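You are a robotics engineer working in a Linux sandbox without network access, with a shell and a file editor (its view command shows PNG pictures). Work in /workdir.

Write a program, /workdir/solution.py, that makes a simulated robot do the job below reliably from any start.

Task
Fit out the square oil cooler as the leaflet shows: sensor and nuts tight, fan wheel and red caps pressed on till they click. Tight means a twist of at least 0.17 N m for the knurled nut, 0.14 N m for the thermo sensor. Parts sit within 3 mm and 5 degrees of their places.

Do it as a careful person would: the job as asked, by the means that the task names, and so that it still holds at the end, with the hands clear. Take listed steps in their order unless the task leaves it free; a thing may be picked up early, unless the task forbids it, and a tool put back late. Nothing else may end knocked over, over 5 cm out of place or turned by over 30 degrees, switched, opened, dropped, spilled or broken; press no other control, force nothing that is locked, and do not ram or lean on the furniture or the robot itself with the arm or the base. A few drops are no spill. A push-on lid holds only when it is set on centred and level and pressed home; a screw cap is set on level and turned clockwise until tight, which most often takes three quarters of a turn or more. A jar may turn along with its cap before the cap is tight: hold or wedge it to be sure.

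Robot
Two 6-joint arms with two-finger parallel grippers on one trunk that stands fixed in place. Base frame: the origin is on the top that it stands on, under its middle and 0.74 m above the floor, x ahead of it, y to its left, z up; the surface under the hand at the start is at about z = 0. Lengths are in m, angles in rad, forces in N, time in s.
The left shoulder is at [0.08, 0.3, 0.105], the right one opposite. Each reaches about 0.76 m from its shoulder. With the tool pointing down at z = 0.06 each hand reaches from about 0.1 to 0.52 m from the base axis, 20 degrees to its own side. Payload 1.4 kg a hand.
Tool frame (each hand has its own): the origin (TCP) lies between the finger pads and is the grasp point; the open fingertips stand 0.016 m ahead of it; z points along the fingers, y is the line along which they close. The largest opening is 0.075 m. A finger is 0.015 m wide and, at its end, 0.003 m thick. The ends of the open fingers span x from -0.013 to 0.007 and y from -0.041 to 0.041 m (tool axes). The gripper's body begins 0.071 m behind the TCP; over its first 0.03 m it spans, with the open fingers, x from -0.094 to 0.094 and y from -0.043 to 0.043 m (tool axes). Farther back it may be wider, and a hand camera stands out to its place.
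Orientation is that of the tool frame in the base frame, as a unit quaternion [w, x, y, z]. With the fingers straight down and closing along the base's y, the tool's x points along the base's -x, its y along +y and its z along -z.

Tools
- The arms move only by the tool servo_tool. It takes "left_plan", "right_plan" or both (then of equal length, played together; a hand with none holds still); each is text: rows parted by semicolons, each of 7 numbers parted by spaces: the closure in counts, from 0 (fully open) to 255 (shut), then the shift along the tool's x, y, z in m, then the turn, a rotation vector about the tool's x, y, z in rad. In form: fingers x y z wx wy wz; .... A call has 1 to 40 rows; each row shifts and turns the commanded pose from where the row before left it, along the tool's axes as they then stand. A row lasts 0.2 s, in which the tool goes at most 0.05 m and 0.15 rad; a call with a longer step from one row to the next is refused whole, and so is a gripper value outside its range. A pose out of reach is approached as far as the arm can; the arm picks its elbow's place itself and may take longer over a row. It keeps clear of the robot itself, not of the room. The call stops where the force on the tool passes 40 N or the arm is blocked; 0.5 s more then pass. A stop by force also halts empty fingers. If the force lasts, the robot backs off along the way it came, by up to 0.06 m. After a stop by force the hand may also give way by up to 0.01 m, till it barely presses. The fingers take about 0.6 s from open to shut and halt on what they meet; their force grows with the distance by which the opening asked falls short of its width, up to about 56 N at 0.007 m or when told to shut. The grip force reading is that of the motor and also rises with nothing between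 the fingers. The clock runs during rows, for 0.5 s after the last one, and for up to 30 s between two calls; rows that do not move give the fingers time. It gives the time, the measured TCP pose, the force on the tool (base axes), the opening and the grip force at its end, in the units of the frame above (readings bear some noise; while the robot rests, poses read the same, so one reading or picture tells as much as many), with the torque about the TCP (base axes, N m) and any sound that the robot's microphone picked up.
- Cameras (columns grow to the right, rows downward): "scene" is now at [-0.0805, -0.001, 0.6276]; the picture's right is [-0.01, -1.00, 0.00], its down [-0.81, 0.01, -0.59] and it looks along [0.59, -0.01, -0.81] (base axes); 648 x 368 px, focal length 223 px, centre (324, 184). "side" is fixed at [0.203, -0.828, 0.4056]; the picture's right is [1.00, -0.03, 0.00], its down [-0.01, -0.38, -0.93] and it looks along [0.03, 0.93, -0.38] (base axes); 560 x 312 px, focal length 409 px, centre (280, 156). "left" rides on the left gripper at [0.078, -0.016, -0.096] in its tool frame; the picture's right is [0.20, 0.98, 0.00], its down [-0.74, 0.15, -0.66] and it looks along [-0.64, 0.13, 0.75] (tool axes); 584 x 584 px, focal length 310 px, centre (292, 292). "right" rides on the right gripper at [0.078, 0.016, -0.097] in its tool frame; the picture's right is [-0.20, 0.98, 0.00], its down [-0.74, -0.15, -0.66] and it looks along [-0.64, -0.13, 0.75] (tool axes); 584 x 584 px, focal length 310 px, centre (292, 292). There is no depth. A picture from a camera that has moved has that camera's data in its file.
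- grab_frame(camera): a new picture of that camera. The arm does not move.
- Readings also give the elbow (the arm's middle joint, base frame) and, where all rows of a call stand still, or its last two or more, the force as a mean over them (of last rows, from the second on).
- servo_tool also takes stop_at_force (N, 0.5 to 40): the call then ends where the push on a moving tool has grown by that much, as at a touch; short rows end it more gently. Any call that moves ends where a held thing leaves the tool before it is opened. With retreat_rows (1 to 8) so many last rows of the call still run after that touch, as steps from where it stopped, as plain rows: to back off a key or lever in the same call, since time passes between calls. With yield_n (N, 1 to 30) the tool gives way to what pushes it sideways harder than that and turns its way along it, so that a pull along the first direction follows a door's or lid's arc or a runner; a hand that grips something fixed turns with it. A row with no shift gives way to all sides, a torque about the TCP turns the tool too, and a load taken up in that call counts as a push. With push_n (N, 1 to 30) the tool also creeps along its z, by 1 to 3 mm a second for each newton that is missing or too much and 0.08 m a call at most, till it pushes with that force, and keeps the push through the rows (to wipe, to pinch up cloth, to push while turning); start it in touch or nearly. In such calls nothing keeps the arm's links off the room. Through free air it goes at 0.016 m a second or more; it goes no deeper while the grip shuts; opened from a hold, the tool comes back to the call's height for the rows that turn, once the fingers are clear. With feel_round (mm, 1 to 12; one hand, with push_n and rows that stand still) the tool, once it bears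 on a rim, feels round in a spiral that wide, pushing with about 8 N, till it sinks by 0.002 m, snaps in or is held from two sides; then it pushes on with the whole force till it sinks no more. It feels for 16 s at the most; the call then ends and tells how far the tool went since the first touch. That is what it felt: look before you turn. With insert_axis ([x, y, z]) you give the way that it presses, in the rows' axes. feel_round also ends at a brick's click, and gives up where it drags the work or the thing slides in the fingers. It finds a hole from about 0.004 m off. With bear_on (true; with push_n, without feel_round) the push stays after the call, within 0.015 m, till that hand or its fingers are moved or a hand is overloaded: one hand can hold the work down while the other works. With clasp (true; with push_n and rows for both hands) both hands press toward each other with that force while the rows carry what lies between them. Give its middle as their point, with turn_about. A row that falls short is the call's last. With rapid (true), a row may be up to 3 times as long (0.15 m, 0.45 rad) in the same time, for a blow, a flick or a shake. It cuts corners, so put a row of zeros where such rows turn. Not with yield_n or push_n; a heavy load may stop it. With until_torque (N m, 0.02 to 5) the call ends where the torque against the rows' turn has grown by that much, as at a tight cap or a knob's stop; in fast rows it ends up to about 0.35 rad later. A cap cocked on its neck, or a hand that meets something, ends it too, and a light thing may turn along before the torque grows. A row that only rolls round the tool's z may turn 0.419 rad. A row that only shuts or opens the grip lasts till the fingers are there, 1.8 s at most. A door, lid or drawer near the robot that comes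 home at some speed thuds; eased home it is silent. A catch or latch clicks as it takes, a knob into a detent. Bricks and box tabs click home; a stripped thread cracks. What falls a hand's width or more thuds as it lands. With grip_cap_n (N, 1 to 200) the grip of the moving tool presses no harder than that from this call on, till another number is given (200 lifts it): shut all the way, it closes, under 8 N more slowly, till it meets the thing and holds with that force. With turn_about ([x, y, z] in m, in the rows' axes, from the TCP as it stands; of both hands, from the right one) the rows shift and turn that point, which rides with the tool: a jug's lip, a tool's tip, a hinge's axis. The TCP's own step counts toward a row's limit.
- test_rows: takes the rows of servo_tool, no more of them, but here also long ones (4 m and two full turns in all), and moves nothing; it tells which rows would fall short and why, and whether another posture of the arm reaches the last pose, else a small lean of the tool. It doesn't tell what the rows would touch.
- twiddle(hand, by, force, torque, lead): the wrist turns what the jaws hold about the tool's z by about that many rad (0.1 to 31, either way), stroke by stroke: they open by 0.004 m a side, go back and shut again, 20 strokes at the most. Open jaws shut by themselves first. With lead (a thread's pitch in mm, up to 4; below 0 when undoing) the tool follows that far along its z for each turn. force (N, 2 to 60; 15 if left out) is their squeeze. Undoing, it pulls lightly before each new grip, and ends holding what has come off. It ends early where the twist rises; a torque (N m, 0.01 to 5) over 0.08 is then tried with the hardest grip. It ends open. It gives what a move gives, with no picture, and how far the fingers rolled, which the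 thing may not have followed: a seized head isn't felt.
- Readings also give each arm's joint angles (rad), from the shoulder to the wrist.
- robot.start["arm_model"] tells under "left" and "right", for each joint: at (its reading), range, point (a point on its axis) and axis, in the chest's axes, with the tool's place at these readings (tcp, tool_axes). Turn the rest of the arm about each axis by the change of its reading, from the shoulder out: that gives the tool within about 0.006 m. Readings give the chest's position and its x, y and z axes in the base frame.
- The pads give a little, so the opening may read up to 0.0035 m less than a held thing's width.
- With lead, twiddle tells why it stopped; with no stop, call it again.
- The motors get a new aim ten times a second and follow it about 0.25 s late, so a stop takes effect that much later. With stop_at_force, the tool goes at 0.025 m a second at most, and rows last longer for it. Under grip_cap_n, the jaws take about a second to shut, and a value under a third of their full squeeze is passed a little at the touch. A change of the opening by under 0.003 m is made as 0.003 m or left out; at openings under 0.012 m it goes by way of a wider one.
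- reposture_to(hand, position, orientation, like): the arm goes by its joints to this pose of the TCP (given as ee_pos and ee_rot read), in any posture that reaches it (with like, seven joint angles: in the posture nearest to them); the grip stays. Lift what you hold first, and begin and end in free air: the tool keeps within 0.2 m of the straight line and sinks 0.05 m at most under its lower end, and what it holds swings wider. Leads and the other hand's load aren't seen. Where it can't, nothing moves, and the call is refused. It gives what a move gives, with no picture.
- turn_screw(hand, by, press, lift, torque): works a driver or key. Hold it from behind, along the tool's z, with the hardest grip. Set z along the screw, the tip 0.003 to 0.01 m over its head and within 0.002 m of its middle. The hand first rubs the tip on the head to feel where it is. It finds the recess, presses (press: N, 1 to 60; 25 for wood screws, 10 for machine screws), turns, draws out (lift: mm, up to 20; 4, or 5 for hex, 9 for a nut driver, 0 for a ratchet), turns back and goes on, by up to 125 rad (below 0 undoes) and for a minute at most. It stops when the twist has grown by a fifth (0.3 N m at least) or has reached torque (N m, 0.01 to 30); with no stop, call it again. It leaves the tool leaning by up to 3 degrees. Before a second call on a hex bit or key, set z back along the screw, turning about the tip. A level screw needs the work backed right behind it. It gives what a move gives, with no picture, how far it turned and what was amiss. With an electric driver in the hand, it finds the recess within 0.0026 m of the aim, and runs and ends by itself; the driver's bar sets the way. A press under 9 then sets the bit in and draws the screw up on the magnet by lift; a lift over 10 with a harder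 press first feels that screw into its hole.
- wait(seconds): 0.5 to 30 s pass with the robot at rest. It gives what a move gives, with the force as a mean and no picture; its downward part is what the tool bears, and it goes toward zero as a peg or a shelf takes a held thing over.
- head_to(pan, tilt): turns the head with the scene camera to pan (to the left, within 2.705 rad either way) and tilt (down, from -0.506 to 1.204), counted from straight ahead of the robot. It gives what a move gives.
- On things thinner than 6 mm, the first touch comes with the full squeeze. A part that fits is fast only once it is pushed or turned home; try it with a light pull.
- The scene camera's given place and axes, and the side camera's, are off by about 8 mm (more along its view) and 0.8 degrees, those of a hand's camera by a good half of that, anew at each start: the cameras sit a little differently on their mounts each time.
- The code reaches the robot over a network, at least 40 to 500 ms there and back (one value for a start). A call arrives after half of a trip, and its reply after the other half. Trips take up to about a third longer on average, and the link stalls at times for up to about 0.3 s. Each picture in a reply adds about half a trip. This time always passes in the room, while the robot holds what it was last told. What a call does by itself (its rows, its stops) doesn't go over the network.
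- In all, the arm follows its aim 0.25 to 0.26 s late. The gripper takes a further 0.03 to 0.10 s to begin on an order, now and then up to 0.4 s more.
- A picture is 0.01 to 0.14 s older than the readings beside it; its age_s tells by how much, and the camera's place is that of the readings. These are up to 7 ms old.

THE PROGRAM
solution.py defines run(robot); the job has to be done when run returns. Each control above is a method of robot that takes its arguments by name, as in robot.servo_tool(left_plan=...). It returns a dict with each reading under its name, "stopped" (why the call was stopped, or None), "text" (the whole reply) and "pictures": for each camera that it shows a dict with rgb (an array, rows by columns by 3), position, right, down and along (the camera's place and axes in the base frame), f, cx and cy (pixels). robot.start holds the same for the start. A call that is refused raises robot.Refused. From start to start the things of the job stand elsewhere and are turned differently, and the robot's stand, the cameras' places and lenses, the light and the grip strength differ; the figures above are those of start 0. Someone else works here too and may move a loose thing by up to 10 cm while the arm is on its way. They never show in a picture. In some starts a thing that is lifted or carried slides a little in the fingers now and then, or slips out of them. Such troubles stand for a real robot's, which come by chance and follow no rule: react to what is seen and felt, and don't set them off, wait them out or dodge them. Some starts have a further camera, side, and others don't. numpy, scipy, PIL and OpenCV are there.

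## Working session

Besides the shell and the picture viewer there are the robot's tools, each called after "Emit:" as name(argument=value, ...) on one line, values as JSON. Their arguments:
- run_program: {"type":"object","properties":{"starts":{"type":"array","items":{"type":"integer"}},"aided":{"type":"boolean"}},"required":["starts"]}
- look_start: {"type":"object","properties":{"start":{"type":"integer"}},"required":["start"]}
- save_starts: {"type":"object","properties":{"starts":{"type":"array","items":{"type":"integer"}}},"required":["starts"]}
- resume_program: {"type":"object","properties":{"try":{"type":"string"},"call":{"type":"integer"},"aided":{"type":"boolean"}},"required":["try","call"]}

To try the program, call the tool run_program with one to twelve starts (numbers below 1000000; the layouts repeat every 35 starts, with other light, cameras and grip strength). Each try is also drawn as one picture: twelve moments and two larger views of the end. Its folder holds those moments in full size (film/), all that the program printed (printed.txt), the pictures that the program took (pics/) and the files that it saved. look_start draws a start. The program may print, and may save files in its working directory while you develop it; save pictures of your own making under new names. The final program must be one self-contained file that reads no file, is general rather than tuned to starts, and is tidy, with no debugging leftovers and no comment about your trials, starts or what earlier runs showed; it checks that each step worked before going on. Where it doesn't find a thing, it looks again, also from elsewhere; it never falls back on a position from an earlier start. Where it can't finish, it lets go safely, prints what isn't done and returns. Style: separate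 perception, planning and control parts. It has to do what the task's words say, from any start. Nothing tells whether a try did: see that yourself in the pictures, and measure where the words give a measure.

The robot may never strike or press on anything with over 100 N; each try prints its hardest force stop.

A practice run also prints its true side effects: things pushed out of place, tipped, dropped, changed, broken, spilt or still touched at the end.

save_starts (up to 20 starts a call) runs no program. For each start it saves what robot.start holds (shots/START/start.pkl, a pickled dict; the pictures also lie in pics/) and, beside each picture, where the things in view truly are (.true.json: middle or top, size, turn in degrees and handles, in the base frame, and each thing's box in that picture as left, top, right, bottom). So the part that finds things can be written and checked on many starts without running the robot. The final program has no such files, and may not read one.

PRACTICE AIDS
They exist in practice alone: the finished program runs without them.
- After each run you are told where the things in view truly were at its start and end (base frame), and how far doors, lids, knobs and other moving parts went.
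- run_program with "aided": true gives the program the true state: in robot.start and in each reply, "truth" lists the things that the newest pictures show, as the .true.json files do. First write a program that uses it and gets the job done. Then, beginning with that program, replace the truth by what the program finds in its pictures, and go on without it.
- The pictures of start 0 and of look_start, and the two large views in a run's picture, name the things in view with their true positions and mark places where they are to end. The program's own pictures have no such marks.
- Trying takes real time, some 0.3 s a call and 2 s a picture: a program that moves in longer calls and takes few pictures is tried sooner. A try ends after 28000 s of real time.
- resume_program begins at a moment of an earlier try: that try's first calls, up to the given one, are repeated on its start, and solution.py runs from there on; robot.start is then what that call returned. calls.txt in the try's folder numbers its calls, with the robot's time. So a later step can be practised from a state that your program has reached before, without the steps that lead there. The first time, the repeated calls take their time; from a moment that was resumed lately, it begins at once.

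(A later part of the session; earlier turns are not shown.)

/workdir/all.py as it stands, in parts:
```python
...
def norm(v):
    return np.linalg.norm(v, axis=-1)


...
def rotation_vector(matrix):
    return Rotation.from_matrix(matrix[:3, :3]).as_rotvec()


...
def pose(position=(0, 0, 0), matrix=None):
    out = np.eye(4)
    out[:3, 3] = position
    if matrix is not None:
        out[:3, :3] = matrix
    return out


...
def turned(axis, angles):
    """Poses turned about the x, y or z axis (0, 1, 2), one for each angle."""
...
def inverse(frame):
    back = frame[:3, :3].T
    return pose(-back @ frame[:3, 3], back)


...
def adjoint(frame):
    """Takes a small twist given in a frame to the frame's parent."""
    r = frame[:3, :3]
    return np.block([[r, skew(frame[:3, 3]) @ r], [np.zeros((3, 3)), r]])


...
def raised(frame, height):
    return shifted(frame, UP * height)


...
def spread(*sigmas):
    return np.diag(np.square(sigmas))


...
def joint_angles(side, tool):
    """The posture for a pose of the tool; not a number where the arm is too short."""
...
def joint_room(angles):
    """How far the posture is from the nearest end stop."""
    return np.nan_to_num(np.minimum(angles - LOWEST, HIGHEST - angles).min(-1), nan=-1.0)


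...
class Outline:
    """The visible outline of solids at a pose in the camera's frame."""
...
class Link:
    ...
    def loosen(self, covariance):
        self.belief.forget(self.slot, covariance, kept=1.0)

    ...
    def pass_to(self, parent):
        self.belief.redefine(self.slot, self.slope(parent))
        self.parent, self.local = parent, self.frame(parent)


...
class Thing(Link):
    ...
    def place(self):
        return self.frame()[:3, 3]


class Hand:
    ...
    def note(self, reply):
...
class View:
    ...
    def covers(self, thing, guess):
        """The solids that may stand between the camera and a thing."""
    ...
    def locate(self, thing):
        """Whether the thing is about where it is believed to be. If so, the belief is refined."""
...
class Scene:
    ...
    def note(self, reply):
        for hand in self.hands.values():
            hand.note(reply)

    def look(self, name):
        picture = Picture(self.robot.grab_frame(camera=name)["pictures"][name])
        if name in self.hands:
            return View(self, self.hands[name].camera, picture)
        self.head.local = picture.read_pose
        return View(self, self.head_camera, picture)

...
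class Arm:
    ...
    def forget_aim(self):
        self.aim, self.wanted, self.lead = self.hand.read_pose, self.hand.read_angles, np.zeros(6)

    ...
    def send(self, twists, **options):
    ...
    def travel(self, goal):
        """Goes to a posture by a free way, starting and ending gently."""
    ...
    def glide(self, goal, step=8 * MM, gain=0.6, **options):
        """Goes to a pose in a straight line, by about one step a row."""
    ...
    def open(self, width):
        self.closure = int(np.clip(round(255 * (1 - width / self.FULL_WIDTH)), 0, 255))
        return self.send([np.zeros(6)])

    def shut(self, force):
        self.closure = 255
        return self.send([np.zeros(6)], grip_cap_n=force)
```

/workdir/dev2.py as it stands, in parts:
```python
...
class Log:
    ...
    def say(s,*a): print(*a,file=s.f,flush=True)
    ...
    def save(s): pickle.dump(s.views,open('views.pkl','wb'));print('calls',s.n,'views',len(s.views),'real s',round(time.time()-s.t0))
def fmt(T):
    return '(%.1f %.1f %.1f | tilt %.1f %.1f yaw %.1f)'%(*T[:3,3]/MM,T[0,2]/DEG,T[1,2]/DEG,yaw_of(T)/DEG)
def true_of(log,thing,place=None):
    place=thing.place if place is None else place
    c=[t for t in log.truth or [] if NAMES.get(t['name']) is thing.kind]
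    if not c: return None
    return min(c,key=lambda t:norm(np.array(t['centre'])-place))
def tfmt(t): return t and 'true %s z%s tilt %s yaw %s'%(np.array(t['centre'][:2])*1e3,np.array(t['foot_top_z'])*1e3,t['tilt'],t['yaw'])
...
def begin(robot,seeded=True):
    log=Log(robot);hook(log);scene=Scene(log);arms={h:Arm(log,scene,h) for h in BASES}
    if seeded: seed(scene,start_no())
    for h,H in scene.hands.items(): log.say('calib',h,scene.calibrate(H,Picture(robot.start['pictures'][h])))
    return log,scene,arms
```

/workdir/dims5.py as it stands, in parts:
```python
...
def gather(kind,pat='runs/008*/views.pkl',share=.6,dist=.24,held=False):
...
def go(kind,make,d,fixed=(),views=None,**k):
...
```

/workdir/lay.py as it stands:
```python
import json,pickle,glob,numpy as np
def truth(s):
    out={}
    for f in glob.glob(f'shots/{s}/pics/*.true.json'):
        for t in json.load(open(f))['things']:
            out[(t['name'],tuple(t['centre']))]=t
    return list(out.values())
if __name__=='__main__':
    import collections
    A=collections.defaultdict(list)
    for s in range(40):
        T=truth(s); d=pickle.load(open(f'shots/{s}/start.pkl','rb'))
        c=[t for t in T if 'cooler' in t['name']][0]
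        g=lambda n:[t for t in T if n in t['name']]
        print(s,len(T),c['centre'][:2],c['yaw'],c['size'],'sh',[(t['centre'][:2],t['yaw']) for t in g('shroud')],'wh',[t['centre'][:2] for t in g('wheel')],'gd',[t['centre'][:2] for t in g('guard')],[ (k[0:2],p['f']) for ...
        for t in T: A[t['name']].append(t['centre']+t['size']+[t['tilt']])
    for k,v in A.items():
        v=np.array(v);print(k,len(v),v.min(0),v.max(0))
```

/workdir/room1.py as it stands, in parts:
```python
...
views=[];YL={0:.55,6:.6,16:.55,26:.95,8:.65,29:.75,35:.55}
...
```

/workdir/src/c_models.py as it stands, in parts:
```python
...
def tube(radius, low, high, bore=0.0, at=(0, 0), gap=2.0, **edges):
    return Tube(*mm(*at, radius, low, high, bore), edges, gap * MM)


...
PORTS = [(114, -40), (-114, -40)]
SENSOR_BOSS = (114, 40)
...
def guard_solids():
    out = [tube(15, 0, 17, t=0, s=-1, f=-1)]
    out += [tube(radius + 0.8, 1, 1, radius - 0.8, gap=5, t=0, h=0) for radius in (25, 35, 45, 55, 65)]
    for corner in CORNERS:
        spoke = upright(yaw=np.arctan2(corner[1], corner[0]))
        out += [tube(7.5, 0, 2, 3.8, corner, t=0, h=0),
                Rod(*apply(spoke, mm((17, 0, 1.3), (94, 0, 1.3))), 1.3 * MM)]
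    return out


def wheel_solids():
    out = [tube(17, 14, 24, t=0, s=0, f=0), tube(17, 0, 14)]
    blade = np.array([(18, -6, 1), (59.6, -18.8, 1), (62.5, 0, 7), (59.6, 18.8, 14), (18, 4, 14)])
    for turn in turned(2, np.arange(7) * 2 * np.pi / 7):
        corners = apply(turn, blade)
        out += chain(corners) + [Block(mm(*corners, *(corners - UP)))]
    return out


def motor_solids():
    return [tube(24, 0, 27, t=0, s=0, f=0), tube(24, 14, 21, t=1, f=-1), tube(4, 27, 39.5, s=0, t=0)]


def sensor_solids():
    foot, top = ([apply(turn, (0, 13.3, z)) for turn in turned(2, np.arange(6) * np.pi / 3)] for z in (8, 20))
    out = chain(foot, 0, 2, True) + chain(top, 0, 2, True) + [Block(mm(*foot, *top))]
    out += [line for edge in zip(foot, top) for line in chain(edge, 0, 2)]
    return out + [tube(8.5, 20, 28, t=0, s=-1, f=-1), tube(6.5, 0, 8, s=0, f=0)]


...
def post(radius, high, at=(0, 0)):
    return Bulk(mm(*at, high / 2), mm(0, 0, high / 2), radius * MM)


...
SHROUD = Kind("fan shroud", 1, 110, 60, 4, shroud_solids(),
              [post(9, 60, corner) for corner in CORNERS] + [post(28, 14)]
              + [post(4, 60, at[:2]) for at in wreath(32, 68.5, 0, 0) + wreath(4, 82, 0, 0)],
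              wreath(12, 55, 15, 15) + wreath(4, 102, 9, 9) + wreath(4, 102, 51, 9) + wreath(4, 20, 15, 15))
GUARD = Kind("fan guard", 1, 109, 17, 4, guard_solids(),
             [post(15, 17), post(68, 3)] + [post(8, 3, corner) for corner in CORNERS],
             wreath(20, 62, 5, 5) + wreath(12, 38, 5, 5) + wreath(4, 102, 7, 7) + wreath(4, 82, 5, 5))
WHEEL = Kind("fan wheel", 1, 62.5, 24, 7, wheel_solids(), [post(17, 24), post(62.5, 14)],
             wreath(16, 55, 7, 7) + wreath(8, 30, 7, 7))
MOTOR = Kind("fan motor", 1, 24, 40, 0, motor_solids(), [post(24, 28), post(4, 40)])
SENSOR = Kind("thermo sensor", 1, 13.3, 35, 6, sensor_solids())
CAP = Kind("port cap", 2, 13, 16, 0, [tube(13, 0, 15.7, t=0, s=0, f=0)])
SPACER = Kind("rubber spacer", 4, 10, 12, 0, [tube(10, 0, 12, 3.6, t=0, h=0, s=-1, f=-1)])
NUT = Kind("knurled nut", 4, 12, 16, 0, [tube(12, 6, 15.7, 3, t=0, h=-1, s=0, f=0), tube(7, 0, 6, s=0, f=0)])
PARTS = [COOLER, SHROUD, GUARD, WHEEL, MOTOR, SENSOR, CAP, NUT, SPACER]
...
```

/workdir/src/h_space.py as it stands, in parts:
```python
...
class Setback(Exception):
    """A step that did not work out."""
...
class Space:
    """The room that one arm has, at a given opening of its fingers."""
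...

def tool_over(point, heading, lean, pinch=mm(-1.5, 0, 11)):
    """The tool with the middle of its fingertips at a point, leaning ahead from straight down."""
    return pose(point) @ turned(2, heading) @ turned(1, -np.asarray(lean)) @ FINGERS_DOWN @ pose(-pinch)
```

View /workdir/v/a.png

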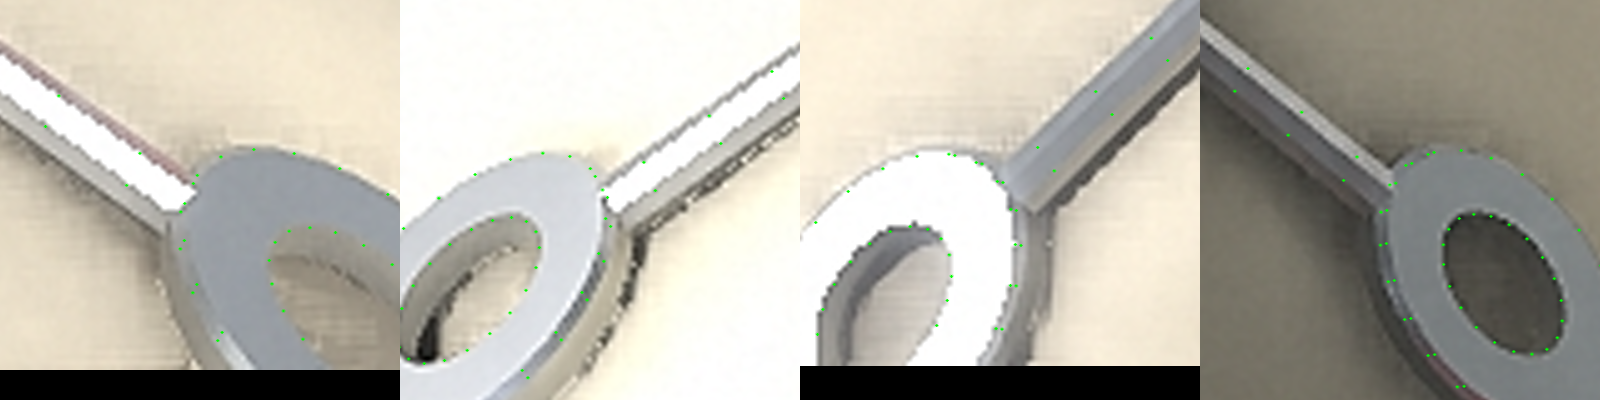

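```bash
cd /workdir && python - <<'E'
s=open('src/c_models.py').read()
def rep(a,b):
    global s
    assert a in s,a
    s=s.replace(a,b)
rep("tube(15, 0, 17, t=0, s=-1, f=-1)","tube(18.6, 0, 17, t=0, s=-1, f=-1)")
rep("[tube(radius + 0.8, 1, 1, radius - 0.8, gap=5, t=0, h=0) for radius in (25, 35, 45, 55, 65)]","[tube(ring + 0.55, 3.15, 3.15, ring - 0.85, gap=5, t=0, h=0) for ring in (29, 39, 49, 59, 69)]")
rep("tube(7.5, 0, 2, 3.8, corner, t=0, h=0)","tube(7.4, 0.3, 4.1, 3.8, corner, t=0, h=0, f=0)")
rep("mm((17, 0, 1.3), (94, 0, 1.3))), 1.3 * MM)","mm((20, 0, 2.85), (94, 0, 2.85))), 1.0 * MM)")
rep("[tube(17, 14, 24, t=0, s=0, f=0), tube(17, 0, 14)]","[tube(20.9, 12.3, 23.6, t=0, s=0, f=0), tube(20.9, 0, 12.3)]")
rep("[(18, -6, 1), (59.6, -18.8, 1), (62.5, 0, 7), (59.6, 18.8, 14), (18, 4, 14)]","[(17.1, -9.6, 3.3), (58.6, -19.5, 3.3), (63.3, -0.6, 8.7), (59, 18.6, 14.1), (18.9, 1.9, 14.1)]")
rep("[tube(24, 0, 27, t=0, s=0, f=0), tube(24, 14, 21, t=1, f=-1), tube(4, 27, 39.5, s=0, t=0)]","[tube(24, 0.8, 25.8, t=0, s=0, f=0), tube(24, 14.9, 21.4, t=1, f=-1), tube(3.95, 26, 39.3, s=0, t=0)]")
rep("(0, 13.3, z)) for turn in turned(2, np.arange(6) * np.pi / 3)] for z in (8, 20))","(0, 13.5, z)) for turn in turned(2, np.arange(6) * np.pi / 3)] for z in (8, 20.1))")
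rep("[tube(8.5, 20, 28, t=0, s=-1, f=-1), tube(6.5, 0, 8, s=0, f=0)]","[tube(8.85, 20.1, 27.6, t=0, s=-1, f=-1), tube(6.8, 0.6, 8, s=0, f=0)]")
rep("[post(15, 17), post(68, 3)] + [post(8, 3, corner)","[post(18.6, 17), post(70, 4)] + [post(8, 4, corner)")
rep("[post(17, 24), post(62.5, 14)]","[post(21, 24), post(63, 14)]")
rep("post(24, 28), post(4, 40)","post(24, 26), post(4, 40)")
rep("tube(13, 0, 15.7, t=0, s=0, f=0)","tube(12.9, 0.3, 15.5, t=0, s=0, f=0)")
rep("tube(10, 0, 12, 3.6, t=0, h=0, s=-1, f=-1)","tube(9.95, 0.5, 11.5, 3.45, t=0, h=0, s=-1, f=-1)")
rep("[tube(12, 6, 15.7, 3, t=0, h=-1, s=0, f=0), tube(7, 0, 6, s=0, f=0)]","[tube(12.1, 5.6, 15.7, 3.05, t=0, h=-1, s=0, f=0), tube(7, 0, 5.6)]")
open('src/c_models.py','w').write(s)
s=open('src/h_space.py').read()
s=s[:s.index('def tool_over')]
open('src/h_space.py','w').write(s)
E
cat > src/i_grasps.py <<'E'
# ======================================================================================
# Planning: grasps and seats
# ======================================================================================

PINCH = mm(-1.5, 0, 11)     # the middle of the fingertips, in the tool's frame
HEADINGS = np.arange(36) * 10 * DEG


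def tool_over(point, heading, lean):
    """The tool with its fingertips at a point, leaning ahead from straight down."""
    return pose(point) @ turned(2, heading) @ turned(1, -lean) @ FINGERS_DOWN @ pose(-PINCH)


@dataclass
class Hold:
    """How a kind of part is held: at what height, how wide it is there (mm), and how hard (N)."""
    height: float
    width: float
    force: float
    play: float = 16.0

    def __post_init__(self):
        self.height, self.width, self.opening = mm(self.height, self.width, self.width + self.play)


HOLDS = {SENSOR: Hold(14, 23.4, 30), CAP: Hold(9, 26, 25), SPACER: Hold(8, 20, 20), NUT: Hold(11, 24, 25),
         SHROUD: Hold(43, 3, 50, 22), MOTOR: Hold(19, 48, 40), WHEEL: Hold(20.5, 42, 40), GUARD: Hold(11, 37.2, 40)}


def grips(kind, lean):
    """The poses that the tool may take on a part, in the part's frame, going once round it."""
    height = HOLDS[kind].height + 3 * MM * np.sin(lean)
    if kind is SHROUD:
        walls = (np.arange(4)[:, None] * 90 + (-14, -7, 0, 7, 14)).reshape(-1, 1) * DEG
        return (turned(2, walls) @ tool_over((68.4 * MM, 0, height), np.array([90, -90]) * DEG, lean)).reshape(-1, 4, 4)
    return tool_over(UP * height, HEADINGS[3::6] if kind is SENSOR else HEADINGS, lean)


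def ease(space, hand, tools, heights):
    """How well the arm can take each pose of the tool and move above it; under zero where it cannot."""
    postures = np.array([joint_angles(hand.side, raised(tools, height)) for height in heights])
    room = joint_room(postures - hand.error).min(0) - 0.03
    out = np.full(len(tools), -1.0)
    able = room > 0
    if able.any():
        gaps = space.gaps(postures[:, able].reshape(-1, 6))
        gaps[:, 0] = np.where(gaps[:, 0] > 1 * MM, 1, -1)
        gap = gaps.min(1).reshape(len(heights), -1).min(0) - 2 * MM
        twisted = np.abs(postures[0, able, 5])
        out[able] = np.minimum(gap / (12 * MM), 1) * np.minimum(0.5 + room[able] / 0.16, 1) * (1 - 0.15 * twisted)
    return out


@dataclass(eq=False)
class Seat:
    """Where a part goes: on what, where its foot ends up, and at what height it meets its guide."""
    kind: Kind
    host: Thing
    place: np.ndarray
    entry: float
    thing: Thing = None

    def frame(self, turn=0.0):
        return self.host.frame() @ pose(self.place) @ turned(2, turn)

    @property
    def turns(self):
        return HEADINGS[::9] if self.kind in (SHROUD, GUARD) else HEADINGS


E
cat > exp.py <<'E'
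from dev2 import *
class X:
    def __init__(s,robot,seeded=True):
        s.log,s.scene,s.arms=begin(robot,seeded);s.say=s.log.say;s.L=s.arms['left'];s.R=s.arms['right']
    def see(s,arm,*first):
        v=s.scene.look(arm.side);r=[v.locate(t) for t in first]
        for t in s.scene.things:
            if t.known and t.kind in PARTS and t not in first and t.parent is s.scene.base and norm(t.frame(v.camera)[:3,3])<.2+t.kind.radius:
                g=t.frame(v.camera)
                if Outline(v.picture,t.kind.solids,g,v.covers(t,g)).share>.3: v.locate(t)
        return r
    def err(s,arm,goal,tag=''):
        s.say('   err',tag,np.round((arm.hand.frame()-goal)[:3,3]*1e3,1),np.round(rotation_vector(arm.hand.frame()@inverse(goal))/DEG,1))
    def calib(s,arm):
        c=s.scene.cooler;b=c.place-BASES[arm.side];n=0
        for roll in(0,1.3,-1.3):
            for lean in np.arange(0,.6,.1):
                T=tool_over(c.place+UP*.17,np.arctan2(b[1],b[0])+roll,lean);q=joint_angles(arm.side,T)
                if joint_room(q-arm.hand.error)>.06: arm.travel(q);s.see(arm,c);break
    def pick(s,arm,t,leans=(0,5,10,15,20,25,30),mask=None):
        hand=arm.hand;hold=HOLDS[t.kind];space=Space(s.scene,hand,hold.opening,[t]);top=t.kind.height-hold.height+5*MM
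        for lean in leans:
            G=grips(t.kind,lean*DEG);e=ease(space,hand,t.frame()@G,(0,top,top+.025))
            if mask is not None: e=np.minimum(e,mask(G))
            if e.max()>0: break
        else: raise Setback('no grasp')
        g=G[e.argmax()];s.say('PICK',t.kind.name,'lean',lean,'ease',e.max());goal=lambda h=0:raised(t.frame()@g,h)
        arm.closure=int(255*(1-hold.opening/.075))
        arm.travel(joint_angles(arm.side,goal(top+.025)));s.see(arm,t)
        arm.glide(goal(top+.006));s.err(arm,goal(top+.006));s.see(arm,t)
        arm.glide(goal(.005),.004);s.err(arm,goal(.005))
        arm.glide(goal(),.002);s.err(arm,goal())
        arm.shut(hold.force);s.err(arm,goal())
        t.pass_to(hand);s.say('   in hand',fmt(inverse(FINGERS_DOWN)@t.local))
        A=adjoint(inverse(t.local)@pose(PINCH));t.loosen(A@spread(*mm(.7,1.2,.3),1*DEG,1*DEG,3*DEG if t.kind.folds else 0)@A.T)
        arm.glide(raised(hand.frame(),top+.02),gain=0);s.see(arm,t);s.say('   in hand',fmt(inverse(FINGERS_DOWN)@t.local))
    def bring(s,arm,t,seat,low=0,last=.002):
        hand=arm.hand;space=Space(s.scene,hand,HOLDS[t.kind].width+.01,loaded=False)
        e=ease(space,hand,seat.frame(seat.turns)@inverse(t.local),(low,seat.entry,seat.entry+.02));s.say('BRING ease',e.max())
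        if e.max()<0: raise Setback('no place')
        turn=seat.turns[e.argmax()];goal=lambda h=0:raised(seat.frame(turn),h)@inverse(t.local)
        arm.travel(joint_angles(arm.side,goal(seat.entry+.02)));t.loosen(spread(*mm(.3,.3,.3),.3*DEG,.3*DEG,.3*DEG));s.see(arm,seat.host,t)
        arm.glide(goal(seat.entry+.014),.002);arm.glide(goal(seat.entry+.010),.0015);s.err(arm,goal(seat.entry+.010));s.see(arm,seat.host,t)
        for h in(.006,last): arm.glide(goal(seat.entry+h),.0012);s.err(arm,goal(seat.entry+h))
        s.turn=turn
        return goal
    def rel(s,t,seat):
        s.say('   rel seat',fmt(inverse(seat.frame())@t.frame()),tfmt(true_of(s.log,t)),'seat',fmt(seat.frame()))
    def near(s,kind,arm,r=.33):
        return min([t for t in s.scene.all(kind) if t.known and t.parent is s.scene.base],key=lambda t:abs(norm(t.place[:2]-BASES[arm.side][:2])-r))
    def release(s,arm,t,seat,up=.03):
        t.pass_to(seat.host);arm.open(HOLDS[t.kind].width+.012);t.loosen(spread(*mm(1,1,3),1*DEG,1*DEG,1*DEG))
        arm.glide(raised(arm.hand.frame(),up),.005,gain=1);s.see(arm,seat.host,t);s.rel(t,seat)
def main(robot,f):
    x=X(robot)
    try: f(x)
    except Setback as e: print('SETBACK',e)
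    finally: x.log.save()
E
cat > solution.py <<'E'
import sys; sys.path.insert(0,'/workdir')
from exp import *
def job(x):
    L=x.L;c=x.scene.cooler;x.calib(L);Z=np.zeros(6)
    for i,port in enumerate(PORTS):
        t=x.near(CAP,L);seat=Seat(CAP,c,mm(*port,52),.012)
        x.pick(L,t);goal=x.bring(L,t,seat);x.see(L,c,t);x.rel(t,seat)
        if i==0:
            for h in np.arange(10,-20,-3):
                r=L.glide(goal(h*MM),.0012,gain=0);x.err(L,goal(h*MM),h)
                if 'click' in r['text'] or r['cut short']: break
        else:
            L.send([Z]*15,push_n=25);x.err(L,goal());L.send([Z]*3);x.err(L,goal());L.forget_aim()
        x.see(L,c,t);x.rel(t,seat);x.release(L,t,seat)
    t=x.near(SENSOR,L);seat=Seat(SENSOR,c,mm(*SENSOR_BOSS,47.4),.008)
    x.pick(L,t);goal=x.bring(L,t,seat);x.see(L,c,t);x.rel(t,seat)
    for h in np.arange(7,-4,-3):
        r=L.glide(goal(h*MM),.0012,gain=0);x.err(L,goal(h*MM),h)
    x.see(L,c,t);x.rel(t,seat)
    t.pass_to(c)
    for k in range(2):
        x.scene.note(x.log.twiddle(hand='left',by=15,torque=.2,lead=1.0));t.loosen(spread(*mm(1,1,2),0,0,.3));x.see(L,c,t);x.rel(t,seat)
    L.forget_aim();x.release(L,t,seat)
def run(robot): main(robot,job)
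E
python - <<'E'
import sys;sys.path.insert(0,'/workdir')
from lay import *
for s in range(35):
    T=truth(s);f=lambda n:sorted(round(float(np.hypot(t['centre'][0]-.06,t['centre'][1]-.3)),2) for t in T if n in t['name'])
    print(s,*[n[:3]+str(f(n)).replace(' ','').replace('0.','.') for n in('cooler','sensor','cap','spacer','nut','wheel','guard')])
E
```

```text
0 coo[.27] sen[.68] cap[.19,.36] spa[.4,.46,.47,.48] nut[.43,.47,.69,.73] whe[.46] gua[.55]
1 coo[.28] sen[.44] cap[.45,.51] spa[.36,.44,.48,.79] nut[.55,.62,.64,.68] whe[.51] gua[.57]
2 coo[.2] sen[.61] cap[.41,.42] spa[.44,.54,.63,.64] nut[.36,.5,.52,.73] whe[.58] gua[.39]
3 coo[.27] sen[.39] cap[.42,.44] spa[.19,.34,.39,.61] nut[.42,.48,.49,.55] whe[.62] gua[.35]
4 coo[.29] sen[.67] cap[.41,.51] spa[.58,.72,.73,.8] nut[.32,.42,.55,.79] whe[.4] gua[.58]
5 coo[.23] sen[.53] cap[.36,.38] spa[.46,.49,.49,.68] nut[.57,.59,.66,.71] whe[.59] gua[.47]
6 coo[.29] sen[.78] cap[.29,.4] spa[.49,.51,.55,.69] nut[.59,.63,.68,.73] whe[.47] gua[.51]
7 coo[.18] sen[.63] cap[.35,.42] spa[.37,.41,.43,.5] nut[.34,.47,.58,.64] whe[.64] gua[.31]
8 coo[.23] sen[.33] cap[.2,.32] spa[.47,.53,.65,.68] nut[.24,.3,.42,.68] whe[.51] gua[.44]
9 coo[.24] sen[.36] cap[.34,.42] spa[.41,.5,.63,.64] nut[.44,.45,.49,.59] whe[.62] gua[.37]
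10 coo[.26] sen[.66] cap[.38,.42] spa[.42,.5,.56,.61] nut[.48,.56,.63,.67] whe[.46] gua[.41]
11 coo[.17] sen[.31] cap[.53,.6] spa[.53,.55,.62,.68] nut[.37,.43,.44,.67] whe[.44] gua[.39]
12 coo[.26] sen[.5] cap[.42,.43] spa[.39,.47,.56,.58] nut[.52,.58,.62,.73] whe[.57] gua[.41]
13 coo[.22] sen[.38] cap[.36,.49] spa[.43,.46,.51,.67] nut[.42,.42,.52,.55] whe[.49] gua[.38]
14 coo[.27] sen[.33] cap[.11,.36] spa[.49,.62,.66,.7] nut[.43,.57,.6,.74] whe[.54] gua[.48]
15 coo[.26] sen[.61] cap[.4,.44] spa[.42,.45,.62,.67] nut[.36,.45,.58,.68] whe[.51] gua[.39]
16 coo[.32] sen[.44] cap[.51,.54] spa[.6,.66,.69,.73] nut[.47,.66,.68,.77] whe[.48] gua[.52]
17 coo[.24] sen[.43] cap[.39,.4] spa[.44,.56,.61,.63] nut[.53,.61,.64,.74] whe[.57] gua[.42]
18 coo[.35] sen[.66] cap[.47,.54] spa[.56,.65,.68,.73] nut[.58,.6,.68,.74] whe[.47] gua[.5]
19 coo[.2] sen[.6] cap[.4,.42] spa[.36,.43,.56,.59] nut[.33,.48,.48,.55] whe[.54] gua[.34]
20 coo[.26] sen[.57] cap[.36,.49] spa[.41,.62,.66,.77] nut[.51,.67,.71,.75] whe[.47] gua[.5]
21 coo[.31] sen[.71] cap[.42,.48] spa[.47,.53,.59,.75] nut[.67,.69,.71,.81] whe[.52] gua[.56]
22 coo[.29] sen[.57] cap[.36,.61] spa[.51,.62,.7,.71] nut[.4,.49,.69,.76] whe[.44] gua[.51]
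23 coo[.27] sen[.46] cap[.42,.45] spa[.5,.55,.58,.66] nut[.39,.46,.56,.65] whe[.55] gua[.4]
24 coo[.3] sen[.42] cap[.35,.51] spa[.47,.47,.6,.72] nut[.55,.59,.66,.74] whe[.51] gua[.57]
25 coo[.27] sen[.5] cap[.41,.47] spa[.44,.48,.55,.77] nut[.43,.5,.67,.69] whe[.42] gua[.42]
26 coo[.29] sen[.34] cap[.41,.59] spa[.28,.45,.5,.58] nut[.35,.39,.4,.44] whe[.76] gua[.24]
27 coo[.22] sen[.42] cap[.28,.41] spa[.47,.49,.52,.57] nut[.27,.34,.58,.64] whe[.54] gua[.4]
28 coo[.22] sen[.49] cap[.37,.43] spa[.38,.41,.44,.47] nut[.42,.51,.57,.69] whe[.61] gua[.32]
29 coo[.27] sen[.67] cap[.39,.42] spa[.41,.42,.44,.44] nut[.42,.49,.58,.59] whe[.56] gua[.33]
30 coo[.2] sen[.4] cap[.39,.4] spa[.45,.46,.48,.6] nut[.27,.39,.45,.48] whe[.63] gua[.4]
31 coo[.23] sen[.45] cap[.42,.45] spa[.56,.65,.65,.72] nut[.55,.56,.69,.71] whe[.51] gua[.47]
32 coo[.29] sen[.44] cap[.44,.44] spa[.51,.55,.66,.72] nut[.55,.6,.65,.66] whe[.44] gua[.44]
33 coo[.25] sen[.55] cap[.43,.43] spa[.26,.4,.45,.47] nut[.34,.37,.45,.64] whe[.47] gua[.45]
34 coo[.22] sen[.54] cap[.37,.43] spa[.43,.48,.59,.66] nut[.48,.57,.57,.7] whe[.56] gua[.4]
```

```bash
cd /workdir && time python room1.py | head -24
```

```text
x0=-58.65, x1=725.58, ax=533.42, ay0=-266.01, ay1=-699.20, axt=739.24, azt=234.69, bx=496.42, by0=-891.51, by1=-1303.92, bxt=636.64, bzt=265.75, sx0=100.22, sy=43.79, sz=202.91, sz2=185.07, t0=230.96, t1=352.27, u0=-902.99, u1=-1009.26
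[2.28 3.29 2.87 0.93 1.79 3.75 1.15 2.87 2.27 3.52 3.34 0.97 2.43 2.34 1.55 1.59 2.44 2.62 2.3  2.6 ]
0:0.86/-0.0 1:0.61/0.0 2:0.41/-0.0 3:0.74/-0.0 4:0.16/-0.1 5:0.82/0.0 6:0.25/-0.1 7:0.60/0.1 8:0.21/-0.2 9:0.57/0.1 10:0.51/-0.1 11:0.67/-0.0 12:0.89/0.0 13:0.70/-0.0 14:0.26/0.3 15:0.47/0.0 16:0.83/-0.0 17:0.58/-0.3
[[ 0.56  0.55  0.66  0.76  0.56  0.66  0.6   0.76  0.66  0.76  0.66  0.65  0.66  0.71  0.59  0.66  0.57  0.66  0.56  0.74  0.56  0.55  0.6   0.65  0.56  0.66  0.96  0.73  0.75  0.76  0.76
   0.61  0.61  0.66  0.66  0.57  0.56  0.66  0.75  0.56]
 [ 0.6   0.55  0.7   0.69  0.54  0.62  0.62  0.59  0.68  0.7   0.7   0.65  0.62  0.64  0.48  0.64  0.54  0.63  0.5   0.66  0.51  0.55  0.67  0.63  0.48  0.65  0.66  0.59  0.67  0.66  0.63
   0.6   0.53  0.73  0.63  0.57  0.51  0.69  0.63  0.57]
 [ 0.   -0.01 -0.01  0.   -0.    0.01  0.   -0.02  0.   -0.01  0.01 -0.01 -0.01 -0.05 -0.06 -0.01  0.   -0.01  0.01  0.01  0.   -0.01 -0.   -0.   -0.01 -0.01 -0.01 -0.06  0.   -0.01  0.
   0.   -0.01 -0.02 -0.    0.    0.01  0.    0.02 -0.01]]
x0=-63.65, x1=730.52, ax=533.56, ay0=-275.54, ay1=-688.47, axt=700.71, azt=256.03, bx=497.79, by0=-904.07, by1=-1322.35, bxt=646.84, bzt=264.87, sx0=97.70, sy=46.37, sz=204.24, sz2=186.18, t0=231.20, t1=352.16, u0=-914.67, u1=-1021.89
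[0.98 1.6  1.35 0.5  0.97 1.89 0.66 1.33 1.24 1.87 1.61 0.48 1.09 1.38 0.9  0.93 1.09 1.19 1.26 1.41]
0:0.83/0.0 1:0.63/0.0 2:0.35/0.0 3:0.60/-0.0 4:0.35/0.3 5:0.80/0.0 6:0.19/0.1 7:0.62/-0.1 8:0.21/-0.4 9:0.52/0.1 10:0.66/0.1 11:0.72/0.0 12:0.90/0.0 13:0.77/0.0 14:0.37/0.3 15:0.66/-0.0 16:0.83/0.0 17:0.63/-0.1
x0=-63.80, x1=730.92, ax=533.31, ay0=-277.68, ay1=-687.68, axt=680.68, azt=264.93, bx=496.72, by0=-904.38, by1=-1322.08, bxt=645.01, bzt=264.73, sx0=97.25, sy=44.70, sz=205.37, sz2=187.35, t0=230.99, t1=351.42, u0=-915.02, u1=-1022.04
[0.98 1.6  1.35 0.5  0.96 1.83 0.65 1.32 1.24 1.87 1.6  0.48 1.09 1.37 0.89 0.92 1.09 1.19 1.26 1.41]
0:0.83/0.0 1:0.63/0.0 2:0.35/-0.0 3:0.60/-0.0 4:0.42/0.0 5:0.76/-0.0 6:0.19/0.1 7:0.62/-0.0 8:0.22/-0.3 9:0.53/0.0 10:0.67/-0.0 11:0.72/0.0 12:0.90/0.0 13:0.77/0.0 14:0.40/0.2 15:0.66/0.0 16:0.84/0.0 17:0.63/-0.0
[0.55 0.57 0.74 0.76 0.6  0.68 0.65 0.66 0.69 0.69 0.72 0.72 0.66 0.73 0.45 0.63 0.55 0.72 0.45 0.73 0.45 0.51 0.66 0.61 0.57 0.69 0.65 0.74 0.69 0.69 0.62 0.59 0.56 0.71 0.7  0.54 0.55
 0.71 0.7  0.62]
real	0m44.986s
user	1m15.013s
sys	0m4.733s
```

```bash
cd /workdir && sed -i 's/^YL=.*/YL=dict(enumerate(np.array([55,55,65,75,55,65,60,75,65,75,65,65,65,70,55,65,55,65,55,75,55,55,60,65,55,65,95,70,75,75,75,60,60,65,65])\/100))/' dev2.py
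```

```text
(no output)
```

Emit:
run_program(starts=[8,27], aided=true)

```text
start 8: the program ran to its end; ended at 163 s after 85 calls; force stops 0; side effects: none; picture: runs/009_start8/film.png
truly, at the start (base frame, m): square oil cooler middle [0.29, 0.301, 0.069], turned -11.0 degrees; fan shroud middle [0.293, 0.533, 0.03], turned 94.0 degrees; fan motor middle [0.485, 0.349, 0.02], turned -92.0 degrees; fan guard middle [0.209, -0.115, 0.009], turned 68.0 degrees; rubber spacer middle [0.633, -0.064, 0.006], turned 10.0 degrees; rubber spacer middle [0.42, -0.094, 0.006], turned -93.0 degrees; rubber spacer middle [0.45, -0.22, 0.006], turned 138.0 degrees; rubber spacer middle [0.464, 0.054, 0.006], turned 100.0 degrees; fan wheel middle [0.49, 0.567, 0.012], turned 173.0 degrees; knurled nut middle [0.226, 0.122, 0.008], turned 27.0 degrees; knurled nut middle [0.192, 0.031, 0.008], turned -175.0 degrees; knurled nut middle [0.412, 0.079, 0.008], turned -41.0 degrees; knurled nut middle [0.518, -0.196, 0.008], turned 134.0 degrees; port cap middle [0.162, 0.123, 0.008], turned -143.0 degrees; port cap middle [0.344, 0.143, 0.008], turned 15.0 degrees; thermo sensor middle [0.306, 0.084, 0.018], turned -23.0 degrees
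truly, at the end (base frame, m): square oil cooler middle [0.29, 0.301, 0.069], turned -11.0 degrees; fan shroud middle [0.293, 0.533, 0.03], turned 94.0 degrees; fan motor middle [0.485, 0.349, 0.02], turned -92.0 degrees; fan guard middle [0.209, -0.115, 0.009], turned 68.0 degrees; rubber spacer middle [0.633, -0.064, 0.006], turned 10.0 degrees; rubber spacer middle [0.42, -0.094, 0.006], turned -93.0 degrees; rubber spacer middle [0.45, -0.22, 0.006], turned 138.0 degrees; rubber spacer middle [0.464, 0.054, 0.006], turned 100.0 degrees; fan wheel middle [0.49, 0.567, 0.012], turned 173.0 degrees; knurled nut middle [0.226, 0.122, 0.008], turned 27.0 degrees; knurled nut middle [0.192, 0.031, 0.008], turned -175.0 degrees; knurled nut middle [0.412, 0.079, 0.008], turned -41.0 degrees; knurled nut middle [0.518, -0.196, 0.008], turned 134.0 degrees; port cap middle [0.174, 0.287, 0.076], turned 12.0 degrees; port cap middle [0.394, 0.241, 0.059], turned 31.0 degrees; thermo sensor middle [0.409, 0.32, 0.069], turned -72.0 degrees
calls 85 views 27 real s 262

start 27: the program ran to its end; ended at 183 s after 85 calls; force stops 0; side effects: none; picture: runs/009_start27/film.png
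truly, at the start (base frame, m): square oil cooler middle [0.275, 0.24, 0.069], turned -90.0 degrees; fan shroud middle [0.169, 0.539, 0.03], turned -77.0 degrees; fan motor middle [0.419, 0.248, 0.02], turned 15.0 degrees; fan guard middle [0.169, -0.089, 0.009], turned -2.0 degrees; rubber spacer middle [0.325, -0.144, 0.006], turned -96.0 degrees; rubber spacer middle [0.442, 0.024, 0.006], turned 81.0 degrees; rubber spacer middle [0.416, -0.037, 0.006], turned 128.0 degrees; rubber spacer middle [0.463, -0.106, 0.006], turned 125.0 degrees; fan wheel middle [0.521, 0.585, 0.012], turned -40.0 degrees; knurled nut middle [0.563, -0.101, 0.008], turned 112.0 degrees; knurled nut middle [0.546, -0.017, 0.008], turned -22.0 degrees; knurled nut middle [0.187, 0.066, 0.008], turned -27.0 degrees; knurled nut middle [0.263, 0.026, 0.008], turned -70.0 degrees; port cap middle [0.299, 0.452, 0.008], turned 113.0 degrees; port cap middle [0.452, 0.181, 0.008], turned -4.0 degrees; thermo sensor middle [0.381, 0.026, 0.018], turned -144.0 degrees
truly, at the end (base frame, m): square oil cooler middle [0.275, 0.24, 0.069], turned -90.0 degrees; fan shroud middle [0.169, 0.539, 0.03], turned -77.0 degrees; fan motor middle [0.419, 0.248, 0.02], turned 15.0 degrees; fan guard middle [0.169, -0.089, 0.009], turned -2.0 degrees; rubber spacer middle [0.325, -0.144, 0.006], turned -96.0 degrees; rubber spacer middle [0.442, 0.024, 0.006], turned 81.0 degrees; rubber spacer middle [0.416, -0.037, 0.006], turned 128.0 degrees; rubber spacer middle [0.463, -0.106, 0.006], turned 125.0 degrees; fan wheel middle [0.521, 0.585, 0.012], turned -40.0 degrees; knurled nut middle [0.563, -0.101, 0.008], turned 112.0 degrees; knurled nut middle [0.546, -0.017, 0.008], turned -22.0 degrees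; knurled nut middle [0.187, 0.066, 0.008], turned -27.0 degrees; knurled nut middle [0.263, 0.026, 0.008], turned -70.0 degrees; port cap middle [0.235, 0.126, 0.059], turned 49.0 degrees; port cap middle [0.451, 0.178, 0.008], turned -1.0 degrees; thermo sensor middle [0.315, 0.126, 0.069], turned 72.0 degrees
calls 85 views 27 real s 267
```

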